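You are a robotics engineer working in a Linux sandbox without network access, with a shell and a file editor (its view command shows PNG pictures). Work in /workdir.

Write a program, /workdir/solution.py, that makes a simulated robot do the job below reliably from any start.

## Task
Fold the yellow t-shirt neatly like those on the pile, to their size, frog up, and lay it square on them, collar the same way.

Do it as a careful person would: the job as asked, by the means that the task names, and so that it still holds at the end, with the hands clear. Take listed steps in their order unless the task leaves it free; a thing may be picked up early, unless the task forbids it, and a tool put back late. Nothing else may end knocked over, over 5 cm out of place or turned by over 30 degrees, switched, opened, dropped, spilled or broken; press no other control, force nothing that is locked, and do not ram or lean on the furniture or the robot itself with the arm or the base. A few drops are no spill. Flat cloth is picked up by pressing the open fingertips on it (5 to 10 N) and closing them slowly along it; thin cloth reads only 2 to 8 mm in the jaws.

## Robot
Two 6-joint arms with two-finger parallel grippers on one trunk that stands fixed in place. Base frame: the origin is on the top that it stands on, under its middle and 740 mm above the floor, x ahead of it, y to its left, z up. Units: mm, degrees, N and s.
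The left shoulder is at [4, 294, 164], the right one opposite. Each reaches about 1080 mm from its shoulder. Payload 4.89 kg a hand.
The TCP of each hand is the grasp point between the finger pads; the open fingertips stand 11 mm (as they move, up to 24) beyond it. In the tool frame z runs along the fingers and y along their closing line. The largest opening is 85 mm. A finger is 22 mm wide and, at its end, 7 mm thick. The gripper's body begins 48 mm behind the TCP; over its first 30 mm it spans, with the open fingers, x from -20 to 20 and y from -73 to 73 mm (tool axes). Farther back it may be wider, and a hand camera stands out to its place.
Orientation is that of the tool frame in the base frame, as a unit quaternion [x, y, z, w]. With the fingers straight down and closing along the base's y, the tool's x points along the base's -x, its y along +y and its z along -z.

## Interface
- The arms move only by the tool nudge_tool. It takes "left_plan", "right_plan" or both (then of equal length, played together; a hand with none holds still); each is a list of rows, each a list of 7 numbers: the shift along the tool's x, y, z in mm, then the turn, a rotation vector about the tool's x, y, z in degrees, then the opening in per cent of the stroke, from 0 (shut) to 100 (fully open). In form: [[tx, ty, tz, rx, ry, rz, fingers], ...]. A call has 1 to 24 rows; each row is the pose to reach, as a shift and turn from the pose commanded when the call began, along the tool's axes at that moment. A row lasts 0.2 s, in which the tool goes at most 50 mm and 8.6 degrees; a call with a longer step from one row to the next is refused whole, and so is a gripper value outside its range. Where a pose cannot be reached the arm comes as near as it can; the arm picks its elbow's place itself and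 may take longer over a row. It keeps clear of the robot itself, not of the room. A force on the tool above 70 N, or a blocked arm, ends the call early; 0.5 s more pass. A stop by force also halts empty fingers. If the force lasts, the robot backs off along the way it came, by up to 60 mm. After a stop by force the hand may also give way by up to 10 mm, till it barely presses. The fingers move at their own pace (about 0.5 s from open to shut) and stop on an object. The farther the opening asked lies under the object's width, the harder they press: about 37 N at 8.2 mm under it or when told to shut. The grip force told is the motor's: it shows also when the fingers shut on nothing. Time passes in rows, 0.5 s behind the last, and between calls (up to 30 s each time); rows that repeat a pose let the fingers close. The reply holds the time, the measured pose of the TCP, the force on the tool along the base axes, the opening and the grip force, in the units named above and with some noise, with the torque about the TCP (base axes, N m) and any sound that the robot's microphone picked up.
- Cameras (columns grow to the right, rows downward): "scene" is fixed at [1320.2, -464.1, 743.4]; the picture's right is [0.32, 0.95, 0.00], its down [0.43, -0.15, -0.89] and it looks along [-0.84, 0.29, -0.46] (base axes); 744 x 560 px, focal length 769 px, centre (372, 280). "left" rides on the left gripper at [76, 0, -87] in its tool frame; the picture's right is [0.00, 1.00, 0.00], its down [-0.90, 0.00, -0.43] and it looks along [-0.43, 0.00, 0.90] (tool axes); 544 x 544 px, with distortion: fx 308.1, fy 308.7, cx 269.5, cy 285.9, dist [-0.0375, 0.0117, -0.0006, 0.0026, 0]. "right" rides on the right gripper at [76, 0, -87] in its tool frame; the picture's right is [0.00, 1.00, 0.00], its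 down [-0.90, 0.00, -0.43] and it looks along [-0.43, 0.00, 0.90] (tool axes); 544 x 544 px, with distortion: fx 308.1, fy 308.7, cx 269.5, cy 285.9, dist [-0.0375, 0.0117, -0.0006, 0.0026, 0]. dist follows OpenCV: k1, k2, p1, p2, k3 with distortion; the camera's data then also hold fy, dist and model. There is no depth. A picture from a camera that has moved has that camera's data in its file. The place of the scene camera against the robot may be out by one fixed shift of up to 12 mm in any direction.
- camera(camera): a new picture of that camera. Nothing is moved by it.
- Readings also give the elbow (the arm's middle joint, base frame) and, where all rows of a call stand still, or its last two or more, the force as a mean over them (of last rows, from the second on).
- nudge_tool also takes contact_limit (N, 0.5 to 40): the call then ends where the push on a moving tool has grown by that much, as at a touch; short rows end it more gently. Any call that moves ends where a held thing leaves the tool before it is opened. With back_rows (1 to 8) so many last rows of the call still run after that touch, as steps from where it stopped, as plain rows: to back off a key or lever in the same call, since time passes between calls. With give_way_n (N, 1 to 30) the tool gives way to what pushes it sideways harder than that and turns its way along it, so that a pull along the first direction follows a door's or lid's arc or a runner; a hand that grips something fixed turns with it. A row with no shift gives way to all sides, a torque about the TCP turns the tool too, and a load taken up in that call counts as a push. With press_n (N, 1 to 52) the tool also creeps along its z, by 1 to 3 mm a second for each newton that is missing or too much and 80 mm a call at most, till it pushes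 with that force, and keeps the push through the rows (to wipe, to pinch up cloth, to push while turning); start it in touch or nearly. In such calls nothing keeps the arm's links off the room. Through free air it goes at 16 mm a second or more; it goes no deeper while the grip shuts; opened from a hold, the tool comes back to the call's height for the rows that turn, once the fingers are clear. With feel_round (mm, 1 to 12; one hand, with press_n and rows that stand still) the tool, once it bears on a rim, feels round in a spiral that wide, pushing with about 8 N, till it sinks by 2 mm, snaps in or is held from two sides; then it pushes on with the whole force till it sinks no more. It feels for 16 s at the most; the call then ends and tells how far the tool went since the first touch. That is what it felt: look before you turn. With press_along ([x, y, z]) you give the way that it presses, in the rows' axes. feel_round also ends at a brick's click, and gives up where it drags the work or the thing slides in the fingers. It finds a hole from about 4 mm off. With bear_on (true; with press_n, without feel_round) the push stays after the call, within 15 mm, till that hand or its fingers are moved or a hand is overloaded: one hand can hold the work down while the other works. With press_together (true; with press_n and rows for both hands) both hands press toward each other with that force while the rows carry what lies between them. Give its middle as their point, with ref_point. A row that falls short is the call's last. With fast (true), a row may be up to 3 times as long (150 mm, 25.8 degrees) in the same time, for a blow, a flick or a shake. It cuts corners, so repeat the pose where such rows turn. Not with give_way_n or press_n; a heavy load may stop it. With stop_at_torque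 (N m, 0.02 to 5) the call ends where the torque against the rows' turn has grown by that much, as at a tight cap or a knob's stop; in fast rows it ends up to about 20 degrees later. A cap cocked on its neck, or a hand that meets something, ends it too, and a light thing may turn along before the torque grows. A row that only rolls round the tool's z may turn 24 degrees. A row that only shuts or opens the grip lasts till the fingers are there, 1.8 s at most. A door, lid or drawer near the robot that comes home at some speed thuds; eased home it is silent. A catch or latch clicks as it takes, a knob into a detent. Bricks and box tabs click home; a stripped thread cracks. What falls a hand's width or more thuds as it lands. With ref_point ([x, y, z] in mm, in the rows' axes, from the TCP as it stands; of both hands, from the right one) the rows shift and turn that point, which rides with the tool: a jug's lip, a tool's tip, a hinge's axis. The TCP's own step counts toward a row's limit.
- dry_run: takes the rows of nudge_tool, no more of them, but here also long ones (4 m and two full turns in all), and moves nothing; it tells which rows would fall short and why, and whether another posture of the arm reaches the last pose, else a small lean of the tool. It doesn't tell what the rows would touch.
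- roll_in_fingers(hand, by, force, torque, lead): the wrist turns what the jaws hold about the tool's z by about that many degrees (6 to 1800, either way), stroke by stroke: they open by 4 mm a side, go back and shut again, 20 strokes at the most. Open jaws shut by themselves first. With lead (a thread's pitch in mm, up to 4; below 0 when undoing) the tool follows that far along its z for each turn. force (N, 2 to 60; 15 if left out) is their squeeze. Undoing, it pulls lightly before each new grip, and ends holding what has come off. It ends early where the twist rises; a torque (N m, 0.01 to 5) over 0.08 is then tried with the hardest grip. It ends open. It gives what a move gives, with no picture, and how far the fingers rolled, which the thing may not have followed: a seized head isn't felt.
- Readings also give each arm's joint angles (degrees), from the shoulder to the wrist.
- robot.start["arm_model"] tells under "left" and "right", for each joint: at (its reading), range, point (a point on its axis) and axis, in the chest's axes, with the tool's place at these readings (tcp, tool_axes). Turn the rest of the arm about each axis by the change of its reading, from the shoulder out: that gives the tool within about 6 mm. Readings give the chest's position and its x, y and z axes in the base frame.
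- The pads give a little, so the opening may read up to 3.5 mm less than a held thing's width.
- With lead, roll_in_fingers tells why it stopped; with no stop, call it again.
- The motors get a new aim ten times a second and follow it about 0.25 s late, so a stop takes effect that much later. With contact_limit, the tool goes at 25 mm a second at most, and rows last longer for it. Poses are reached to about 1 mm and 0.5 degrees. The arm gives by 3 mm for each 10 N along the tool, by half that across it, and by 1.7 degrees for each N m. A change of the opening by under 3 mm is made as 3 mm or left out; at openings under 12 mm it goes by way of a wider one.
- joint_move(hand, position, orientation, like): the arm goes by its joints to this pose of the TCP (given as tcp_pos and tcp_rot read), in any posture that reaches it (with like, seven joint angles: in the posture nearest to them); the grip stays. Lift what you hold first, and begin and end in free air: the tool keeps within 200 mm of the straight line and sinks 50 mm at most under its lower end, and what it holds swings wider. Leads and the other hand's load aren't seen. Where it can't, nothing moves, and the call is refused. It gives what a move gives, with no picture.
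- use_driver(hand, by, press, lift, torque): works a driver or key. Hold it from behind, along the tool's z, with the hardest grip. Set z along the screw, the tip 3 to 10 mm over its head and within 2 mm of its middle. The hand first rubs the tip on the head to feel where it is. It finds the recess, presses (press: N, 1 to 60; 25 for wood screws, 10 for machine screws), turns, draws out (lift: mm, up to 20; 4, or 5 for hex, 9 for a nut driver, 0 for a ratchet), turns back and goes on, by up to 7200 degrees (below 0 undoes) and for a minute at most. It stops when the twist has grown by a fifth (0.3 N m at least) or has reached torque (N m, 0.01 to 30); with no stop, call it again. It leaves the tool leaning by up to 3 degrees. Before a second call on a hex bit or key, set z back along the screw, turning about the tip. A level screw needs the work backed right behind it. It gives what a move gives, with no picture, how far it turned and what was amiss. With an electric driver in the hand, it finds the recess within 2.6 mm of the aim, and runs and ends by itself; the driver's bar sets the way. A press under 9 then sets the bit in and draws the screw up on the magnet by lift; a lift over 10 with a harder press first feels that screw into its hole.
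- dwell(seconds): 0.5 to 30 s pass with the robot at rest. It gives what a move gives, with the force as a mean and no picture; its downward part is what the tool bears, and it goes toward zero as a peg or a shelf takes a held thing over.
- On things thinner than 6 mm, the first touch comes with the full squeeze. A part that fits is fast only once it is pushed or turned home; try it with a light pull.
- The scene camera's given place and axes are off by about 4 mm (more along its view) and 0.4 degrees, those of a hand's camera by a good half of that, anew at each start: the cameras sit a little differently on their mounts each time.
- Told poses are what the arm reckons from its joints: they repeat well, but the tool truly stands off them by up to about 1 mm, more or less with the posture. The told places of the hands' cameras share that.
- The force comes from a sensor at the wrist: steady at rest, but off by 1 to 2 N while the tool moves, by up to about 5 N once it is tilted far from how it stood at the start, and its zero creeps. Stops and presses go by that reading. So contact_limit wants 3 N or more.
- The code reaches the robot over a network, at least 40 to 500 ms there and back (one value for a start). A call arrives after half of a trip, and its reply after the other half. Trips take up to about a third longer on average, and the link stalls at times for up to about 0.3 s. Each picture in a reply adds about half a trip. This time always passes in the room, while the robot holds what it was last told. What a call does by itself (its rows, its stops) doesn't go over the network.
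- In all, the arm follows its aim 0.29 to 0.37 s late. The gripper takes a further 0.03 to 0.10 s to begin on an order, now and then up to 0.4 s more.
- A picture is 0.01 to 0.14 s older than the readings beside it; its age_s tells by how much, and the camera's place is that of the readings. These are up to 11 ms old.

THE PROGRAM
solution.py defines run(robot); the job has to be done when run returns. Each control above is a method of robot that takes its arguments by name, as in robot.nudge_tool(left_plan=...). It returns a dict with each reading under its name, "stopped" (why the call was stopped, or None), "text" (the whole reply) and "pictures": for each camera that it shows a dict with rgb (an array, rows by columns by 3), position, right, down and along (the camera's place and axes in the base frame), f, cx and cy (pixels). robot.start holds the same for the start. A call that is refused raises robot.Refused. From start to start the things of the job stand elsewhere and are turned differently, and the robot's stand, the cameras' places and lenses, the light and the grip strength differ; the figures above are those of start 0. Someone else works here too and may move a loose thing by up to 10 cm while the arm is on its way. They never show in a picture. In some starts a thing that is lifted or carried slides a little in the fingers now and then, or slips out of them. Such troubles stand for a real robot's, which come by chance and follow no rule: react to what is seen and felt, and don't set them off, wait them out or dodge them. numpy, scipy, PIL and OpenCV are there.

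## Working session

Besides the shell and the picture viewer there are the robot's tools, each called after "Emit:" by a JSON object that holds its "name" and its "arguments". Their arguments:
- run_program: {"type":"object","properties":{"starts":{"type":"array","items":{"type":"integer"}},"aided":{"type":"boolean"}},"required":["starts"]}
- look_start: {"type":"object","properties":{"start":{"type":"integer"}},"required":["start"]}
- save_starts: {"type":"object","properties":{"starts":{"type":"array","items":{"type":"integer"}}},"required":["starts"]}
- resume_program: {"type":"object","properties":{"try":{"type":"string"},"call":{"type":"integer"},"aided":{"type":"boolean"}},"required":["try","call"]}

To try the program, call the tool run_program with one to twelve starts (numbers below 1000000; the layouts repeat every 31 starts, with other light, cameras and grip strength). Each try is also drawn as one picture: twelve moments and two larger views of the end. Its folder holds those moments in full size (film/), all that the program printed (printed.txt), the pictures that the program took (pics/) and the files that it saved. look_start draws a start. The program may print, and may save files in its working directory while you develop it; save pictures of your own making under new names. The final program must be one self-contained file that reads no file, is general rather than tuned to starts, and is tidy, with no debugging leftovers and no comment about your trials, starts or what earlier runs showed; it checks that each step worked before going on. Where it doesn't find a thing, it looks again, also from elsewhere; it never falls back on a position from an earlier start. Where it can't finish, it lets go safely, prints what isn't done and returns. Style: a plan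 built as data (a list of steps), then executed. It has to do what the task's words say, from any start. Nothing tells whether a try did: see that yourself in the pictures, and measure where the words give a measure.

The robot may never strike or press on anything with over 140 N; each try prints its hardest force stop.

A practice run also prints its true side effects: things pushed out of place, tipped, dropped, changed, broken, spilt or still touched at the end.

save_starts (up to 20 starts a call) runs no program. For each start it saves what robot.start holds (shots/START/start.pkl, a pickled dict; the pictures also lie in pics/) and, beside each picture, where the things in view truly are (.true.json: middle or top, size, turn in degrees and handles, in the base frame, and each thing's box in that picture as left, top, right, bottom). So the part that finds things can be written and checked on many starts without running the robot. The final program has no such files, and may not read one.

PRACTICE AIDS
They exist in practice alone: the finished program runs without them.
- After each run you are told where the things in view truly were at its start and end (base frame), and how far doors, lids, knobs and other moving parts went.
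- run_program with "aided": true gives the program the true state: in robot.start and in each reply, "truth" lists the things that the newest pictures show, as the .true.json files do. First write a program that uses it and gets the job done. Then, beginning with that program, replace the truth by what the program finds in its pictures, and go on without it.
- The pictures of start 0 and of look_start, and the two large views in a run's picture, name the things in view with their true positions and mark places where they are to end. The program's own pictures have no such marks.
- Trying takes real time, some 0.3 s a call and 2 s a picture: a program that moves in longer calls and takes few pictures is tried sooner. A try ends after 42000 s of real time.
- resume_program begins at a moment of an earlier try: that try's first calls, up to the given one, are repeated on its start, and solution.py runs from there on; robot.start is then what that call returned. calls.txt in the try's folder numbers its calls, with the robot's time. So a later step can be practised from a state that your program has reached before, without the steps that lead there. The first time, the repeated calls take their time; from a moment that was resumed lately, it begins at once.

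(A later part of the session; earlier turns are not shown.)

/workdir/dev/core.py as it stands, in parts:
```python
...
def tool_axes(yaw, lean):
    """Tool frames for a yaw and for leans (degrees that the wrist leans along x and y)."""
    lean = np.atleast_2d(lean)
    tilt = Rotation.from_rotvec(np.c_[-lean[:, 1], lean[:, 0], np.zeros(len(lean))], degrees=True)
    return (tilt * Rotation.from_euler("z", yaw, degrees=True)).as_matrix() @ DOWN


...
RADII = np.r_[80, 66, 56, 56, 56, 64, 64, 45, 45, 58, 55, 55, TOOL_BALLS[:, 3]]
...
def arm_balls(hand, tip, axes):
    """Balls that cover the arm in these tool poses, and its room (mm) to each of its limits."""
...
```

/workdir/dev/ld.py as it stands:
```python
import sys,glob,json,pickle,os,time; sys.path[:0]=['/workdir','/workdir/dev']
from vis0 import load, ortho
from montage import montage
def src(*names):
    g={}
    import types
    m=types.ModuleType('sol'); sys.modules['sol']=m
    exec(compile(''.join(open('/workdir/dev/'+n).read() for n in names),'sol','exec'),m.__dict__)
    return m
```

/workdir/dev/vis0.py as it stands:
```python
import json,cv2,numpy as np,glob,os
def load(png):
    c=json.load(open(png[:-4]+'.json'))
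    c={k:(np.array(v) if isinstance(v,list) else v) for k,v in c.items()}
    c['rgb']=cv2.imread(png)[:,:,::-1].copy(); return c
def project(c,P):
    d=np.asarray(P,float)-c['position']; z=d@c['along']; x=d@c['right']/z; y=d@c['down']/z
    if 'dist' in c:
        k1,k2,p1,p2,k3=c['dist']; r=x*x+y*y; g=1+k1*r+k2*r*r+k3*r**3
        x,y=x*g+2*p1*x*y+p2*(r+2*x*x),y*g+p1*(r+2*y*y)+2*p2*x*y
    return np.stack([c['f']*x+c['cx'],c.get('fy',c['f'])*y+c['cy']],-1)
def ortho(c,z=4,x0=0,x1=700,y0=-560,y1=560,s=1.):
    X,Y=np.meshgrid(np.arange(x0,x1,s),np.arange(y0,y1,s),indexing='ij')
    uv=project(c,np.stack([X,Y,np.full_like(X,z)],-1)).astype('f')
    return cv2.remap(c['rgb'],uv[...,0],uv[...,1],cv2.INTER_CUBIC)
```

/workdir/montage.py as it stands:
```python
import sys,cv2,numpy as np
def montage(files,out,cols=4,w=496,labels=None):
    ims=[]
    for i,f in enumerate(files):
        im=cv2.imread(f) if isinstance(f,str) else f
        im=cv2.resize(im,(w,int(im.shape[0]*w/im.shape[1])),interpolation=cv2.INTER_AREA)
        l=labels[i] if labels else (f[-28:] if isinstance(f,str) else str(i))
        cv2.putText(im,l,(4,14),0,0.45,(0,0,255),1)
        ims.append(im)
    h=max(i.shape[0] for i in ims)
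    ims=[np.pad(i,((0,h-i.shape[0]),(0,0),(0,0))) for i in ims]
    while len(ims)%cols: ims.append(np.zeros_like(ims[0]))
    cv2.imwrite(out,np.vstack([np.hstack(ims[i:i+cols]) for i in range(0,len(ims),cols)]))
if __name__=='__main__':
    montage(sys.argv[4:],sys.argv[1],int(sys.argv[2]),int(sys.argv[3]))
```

View /workdir/view/a.png

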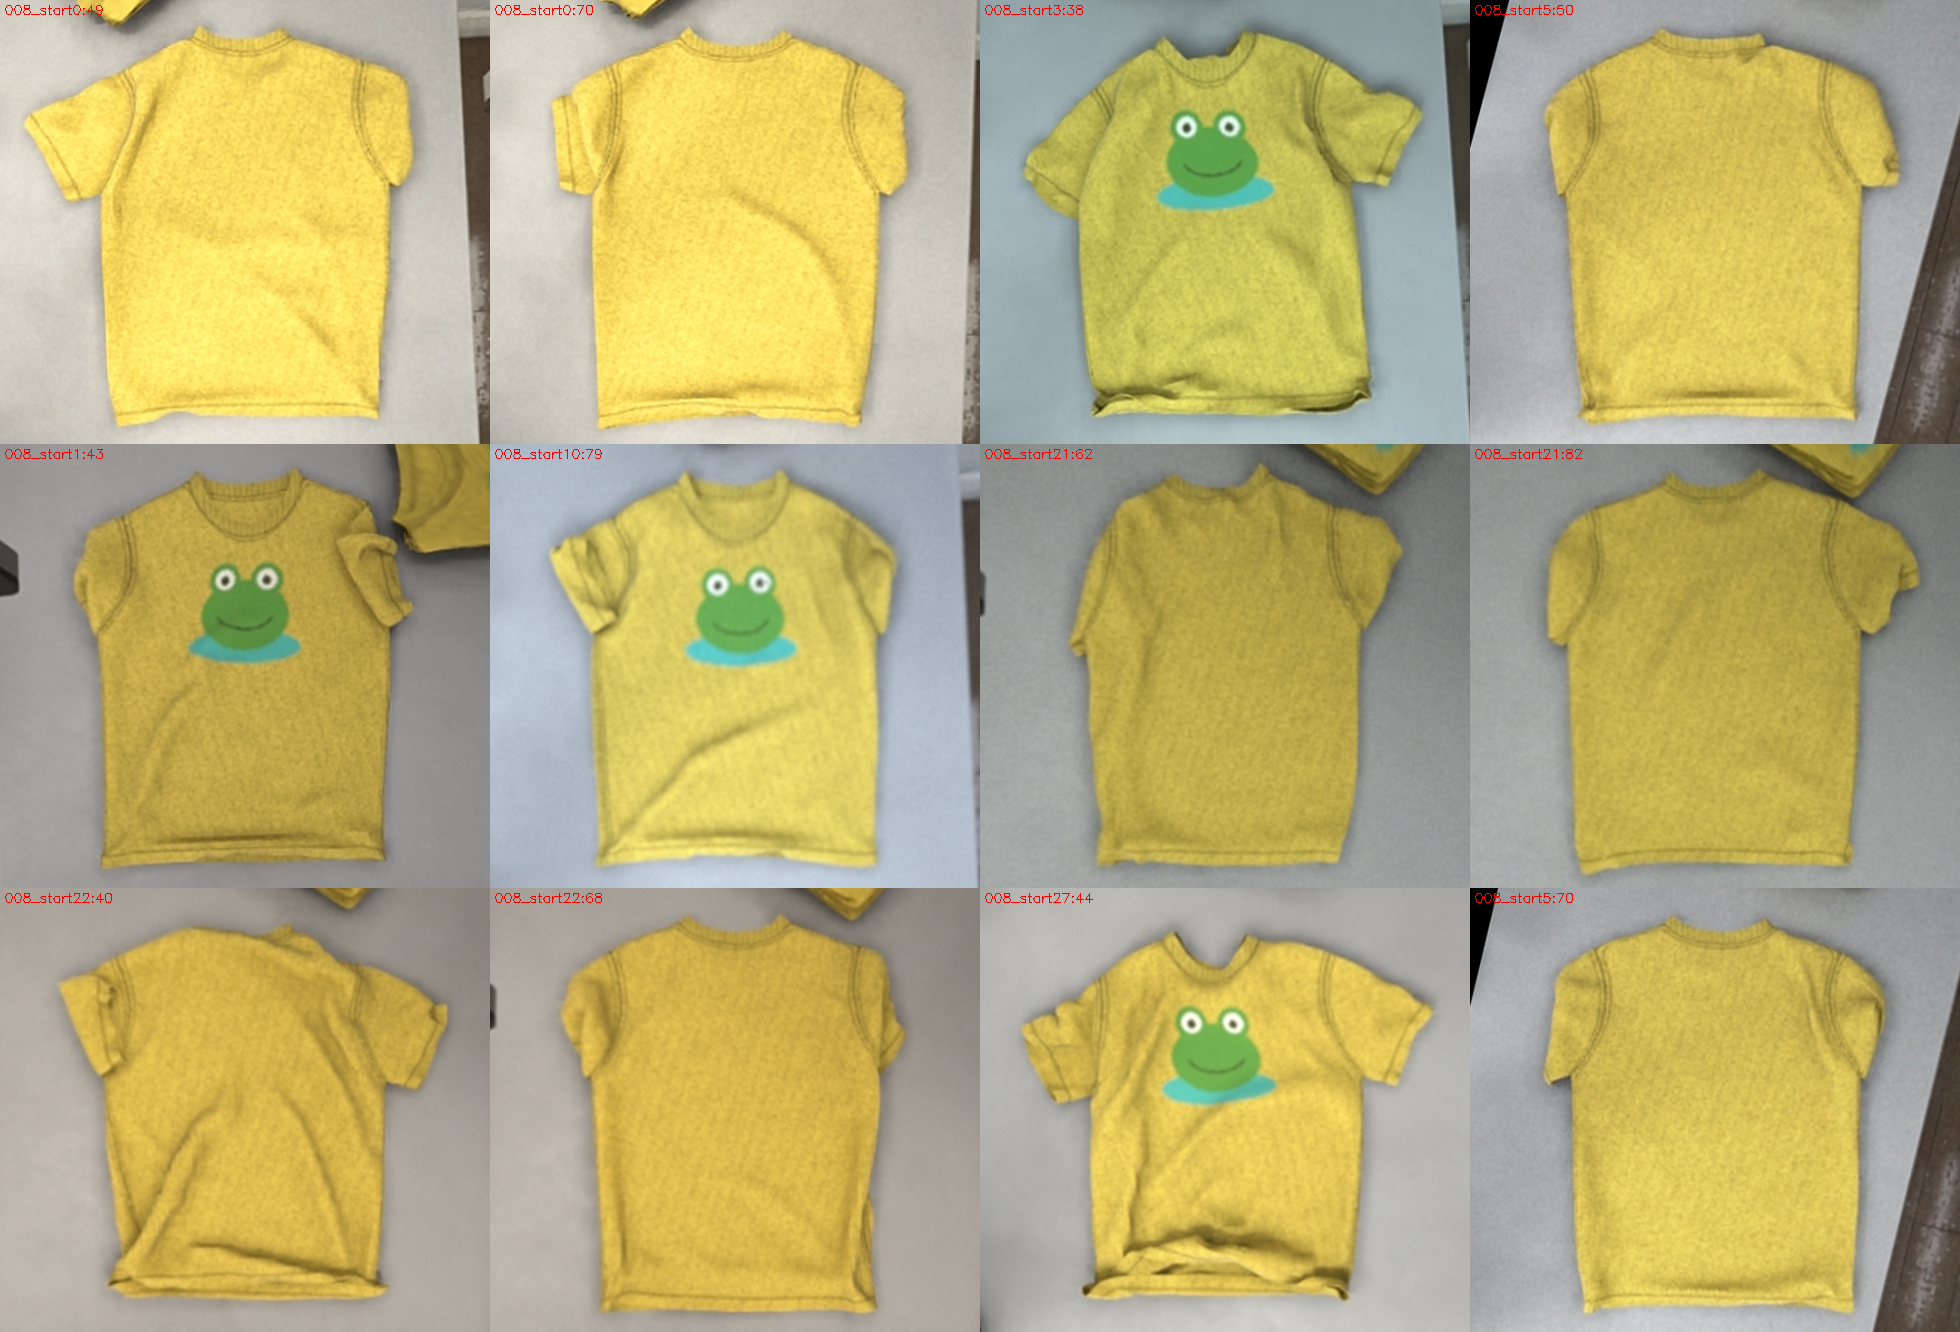

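```bash
cd /workdir && cat > /tmp/c.py <<'E'
import sys; sys.path.insert(0,'/workdir/dev')
from ld import *
import numpy as np
np.set_printoptions(precision=0,suppress=True,linewidth=200)
S=src('core.py')
def B(h,tip,yaw,lean): return S.arm_balls(h,np.array(tip,float),S.tool_axes(yaw,lean))
C=[(('left',[262.3,155.2,38.7],28,(-34.9,0)),('right',[249.2,-15.3,30.2],147,(-34.9,0))),
(('left',[440,-117.6,165.4],-61,(3.3,0)),('right',[476.3,-169.7,477.7],0,(12,0))),
(('left',[491,39.7,6],81,(0,0)),('right',[278.8,-351.7,26.7],76,(0,0))),
(('left',[405.7,-201.4,1.9],-73,(0,0)),('right',[236.5,-211,11.3],56,(-3.4,-5.1))),
(('left',[183.3,-38.4,8.3],-33,(0,0)),('right',[240.3,-177.7,24.5],70,(-4.6,-11.9))),
(('left',[185,-38.9,8.3],-33,(0,0)),('right',[234,-187.6,29.5],68,(-4.4,-10.3)))]
for a,b in C:
    (ba,ra),(bb,rb)=B(*a),B(*b)
    d=np.linalg.norm(ba[0][:,None]-bb[0],axis=-1)-S.RADII[:,None]-S.RADII
    print(ra[0],rb[0],'between',d.min().round(),np.unravel_index(d.argmin(),d.shape))
    for bl in (ba,bb):
        d=np.linalg.norm(bl[0][9:,None]-bl[0][:4],axis=-1)-S.RADII[9:,None]-S.RADII[:4]; print('    own',d.min().round(),np.unravel_index(d.argmin(),d.shape),end='')
    print()
E
python3 /tmp/c.py; sed -n 14,40p runs/008_start18/log.txt | cut -c1-150; grep -h "tip" runs/008_*/log.txt | python3 -c "
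import sys,re; sys.path.insert(0,'/workdir/dev')
from ld import *
import numpy as np
S=src('core.py'); R=[]
for l in sys.stdin:
    m=re.match(r' +(\w+) tip \[(.*?)\] yaw (\S+) lean \[(.*?)\]',l)
    if m:
        b,r=S.arm_balls(m[1],np.array(m[2].split(),float),S.tool_axes(float(m[3]),np.array(m[4].split(),float))); R.append((round(r[0,1]+125),l.strip()[:70]))
for r in sorted(R)[:14]: print(r)"
```

```text
[653.  27.  79.  93.  79. 271.  74.  61. 142.] [512. 168. 216.  79. 166. 392.  64.  48. 266.] between 51.0 (np.int64(16), np.int64(16))
    own 31.0 (np.int64(1), np.int64(1))    own 152.0 (np.int64(1), np.int64(2))
[188. 492. 477. 146. 183. 371. 223. 188. 361.] [ 78. 602. 344. 152.  81. 303. 536. 171. 244.] between 46.0 (np.int64(11), np.int64(15))
    own 360.0 (np.int64(1), np.int64(3))    own 365.0 (np.int64(8), np.int64(3))
[334. 346. 385.  56. 149. 408.  66. 184. 376.] [650.  30.  39.  71.  37.  85.  87. 117.  63.] between 271.0 (np.int64(17), np.int64(18))
    own 267.0 (np.int64(1), np.int64(3))    own 34.0 (np.int64(1), np.int64(1))
[198. 482. 521. 142. 273. 284.  62. 151. 390.] [657.  23.  55. 125.  22. 226.  71. 171.  58.] between 53.0 (np.int64(10), np.int64(11))
    own 354.0 (np.int64(1), np.int64(3))    own 27.0 (np.int64(1), np.int64(1))
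[433. 247. 285. 139. 151. 448.  68.  19. 278.] [654.  26.  56. 112.  19. 234.  82. 160.  79.] between 56.0 (np.int64(18), np.int64(18))
    own 207.0 (np.int64(1), np.int64(3))    own 30.0 (np.int64(1), np.int64(1))
[432. 248. 286. 140. 152. 449.  68.  21. 279.] [653.  27.  50. 114.  13. 230.  88. 161.  69.] between 62.0 (np.int64(18), np.int64(18))
    own 207.0 (np.int64(1), np.int64(3))    own 31.0 (np.int64(1), np.int64(1))
body None off inf hem None ends (array([ 410., -294.]), array([342., -34.])) area 34904.0 up False
MOVE one
place [400. -80.] -85.0
take cost 86 room 28 {'left': (array([348.4, -55.4]), -62)}
#7 t=11.9 (+5.6) real=37 rows=13  
      left tip [348.1 -56.1  10.6] yaw -61 lean [ 0.  -0.2] F [-0.7, -0.3, 0.8] w 31.6 gf 0.1
      right tip [ 476.  -170.4  477.6] yaw -0 lean [11.9  0.2] F [0.1, 0.0, -1.6] w 85.2 gf 0.0
#8 t=15.1 (+3.2) real=195 rows=5 {'press_n': 7.0} 
      left tip [348.6 -56.4   5.1] yaw -61 lean [-0.1 -0.1] F [-1.2, 0.1, 6.7] w 4.8 gf 30.0
#9 t=19.7 (+4.6) real=226 rows=17  
      left tip [381.5 125.2 440.2] yaw -85 lean [ 0.  -0.2] F [-1.0, 0.0, -0.2] w 4.4 gf 30.2
#10 t=24.3 (+4.6) real=198 rows=17  
      left tip [ 418.7 -294.5   69.9] yaw -85 lean [-0.2 -0. ] F [-0.5, -0.1, 0.0] w 32.4 gf 0.1
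#11 t=26.5 (+2.2) real=27 rows=15  
      left tip [ 440.  -117.6  165.4] yaw -61 lean [3.3 0. ] F [-1.0, -0.1, 1.5] w 50.0 gf 0.1
      right tip [ 476.3 -169.7  477.7] yaw -0 lean [11.9  0.2] F [-0.4, -0.5, -1.5] w 85.2 gf 0.1
END Setback('the left hand fell short')
wall 1798433341.5767834
(148, 'right tip [ 236.5 -211.    11.3] yaw 56 lean [-3.4 -5.1] F [0.4, 0.2, ')
(151, 'right tip [ 240.3 -177.7   24.5] yaw 70 lean [ -4.6 -11.9] F [0.2, 0.3')
(152, 'left tip [262.3 155.2  38.7] yaw 28 lean [-34.9   0. ] F [-0.7, 1.3, -')
(152, 'right tip [ 234.  -187.6   29.5] yaw 68 lean [ -4.4 -10.3] F [0.2, 0.4')
(153, 'right tip [ 235.3 -212.2   19.9] yaw 56 lean [-3.4 -5.1] F [0.2, 0.2, ')
(153, 'right tip [ 278.8 -351.7   26.7] yaw 76 lean [-0.3 -0. ] F [-0.3, -0.1')
(154, 'right tip [ 259.7 -214.4    3.2] yaw 63 lean [-3.1 -5.7] F [1.0, -0.4,')
(155, 'right tip [ 258.5 -214.     4.1] yaw 63 lean [-2.9 -5.6] F [-0.3, 0.0,')
(172, 'left tip [262.3 155.4 150.3] yaw 28 lean [-52.8  -0. ] F [-2.0, 1.8, -')
(196, 'right tip [ 263. -202.    4.] yaw -117 lean [ 0.1 -0.4] F [0.8, -1.2, ')
(198, 'right tip [ 261.3 -202.8    7.3] yaw -117 lean [ 0.2 -0. ] F [0.1, -0.')
(198, 'right tip [ 266.2 -203.7    3.9] yaw 20 lean [-0.   0.1] F [0.6, 0.2, ')
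(200, 'right tip [ 265.8 -204.2    8.4] yaw 20 lean [ 0.1 -0.1] F [-0.6, 0.0,')
(202, 'left tip [253.5 152.8  83.7] yaw 48 lean [-34.4  -6.2] F [-1.0, -0.4, ')
```

```bash
cd /workdir && ls runs/008_start0/film runs/008_start22/film | tr '\n' ' '; head -30 runs/008_start3/calls.txt | cut -c1-100; python3 - <<'E'
import cv2,glob,sys,numpy as np
sys.path.insert(0,'.')
from montage import montage
L=sorted(glob.glob('runs/008_start0/film/*.png')); print(len(L),cv2.imread(L[0]).shape)
M=sorted(glob.glob('runs/008_start22/film/*.png'))
montage(L[8:12]+M[9:11],'view/a.png',3,640)
E
```

```text
runs/008_start0/film: 00_0s.png 01_22s.png 02_34s.png 03_54s.png 04_74s.png 05_94s.png 06_108s.png 07_140s.png 08_170s.png 09_204s.png 10_230s.png 11_248s.png  runs/008_start22/film: 00_0s.png 01_15s.png 02_40s.png 03_56s.png 04_72s.png 05_99s.png 06_113s.png 07_141s.png 08_162s.png 09_181s.png 10_222s.png 11_230s.png 1 2.1 s nudge_tool
2 2.3 s camera
3 2.7 s camera
4 4.2 s nudge_tool
5 4.5 s camera
6 4.9 s camera
7 9.2 s nudge_tool
8 15.7 s nudge_tool
9 20.4 s nudge_tool
10 24.7 s nudge_tool
11 28.7 s nudge_tool
12 28.9 s camera
13 29.3 s camera
14 34.2 s nudge_tool
15 37.0 s nudge_tool
16 40.4 s nudge_tool
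17 42.4 s nudge_tool
18 46.6 s nudge_tool
19 50.1 s nudge_tool
20 50.5 s camera
21 50.9 s camera
22 57.6 s nudge_tool
23 64.2 s nudge_tool
24 68.9 s nudge_tool
25 73.3 s nudge_tool
26 78.5 s nudge_tool
27 78.7 s camera
28 79.2 s camera
29 86.6 s nudge_tool
30 93.2 s nudge_tool
12 (400, 640, 3)
```

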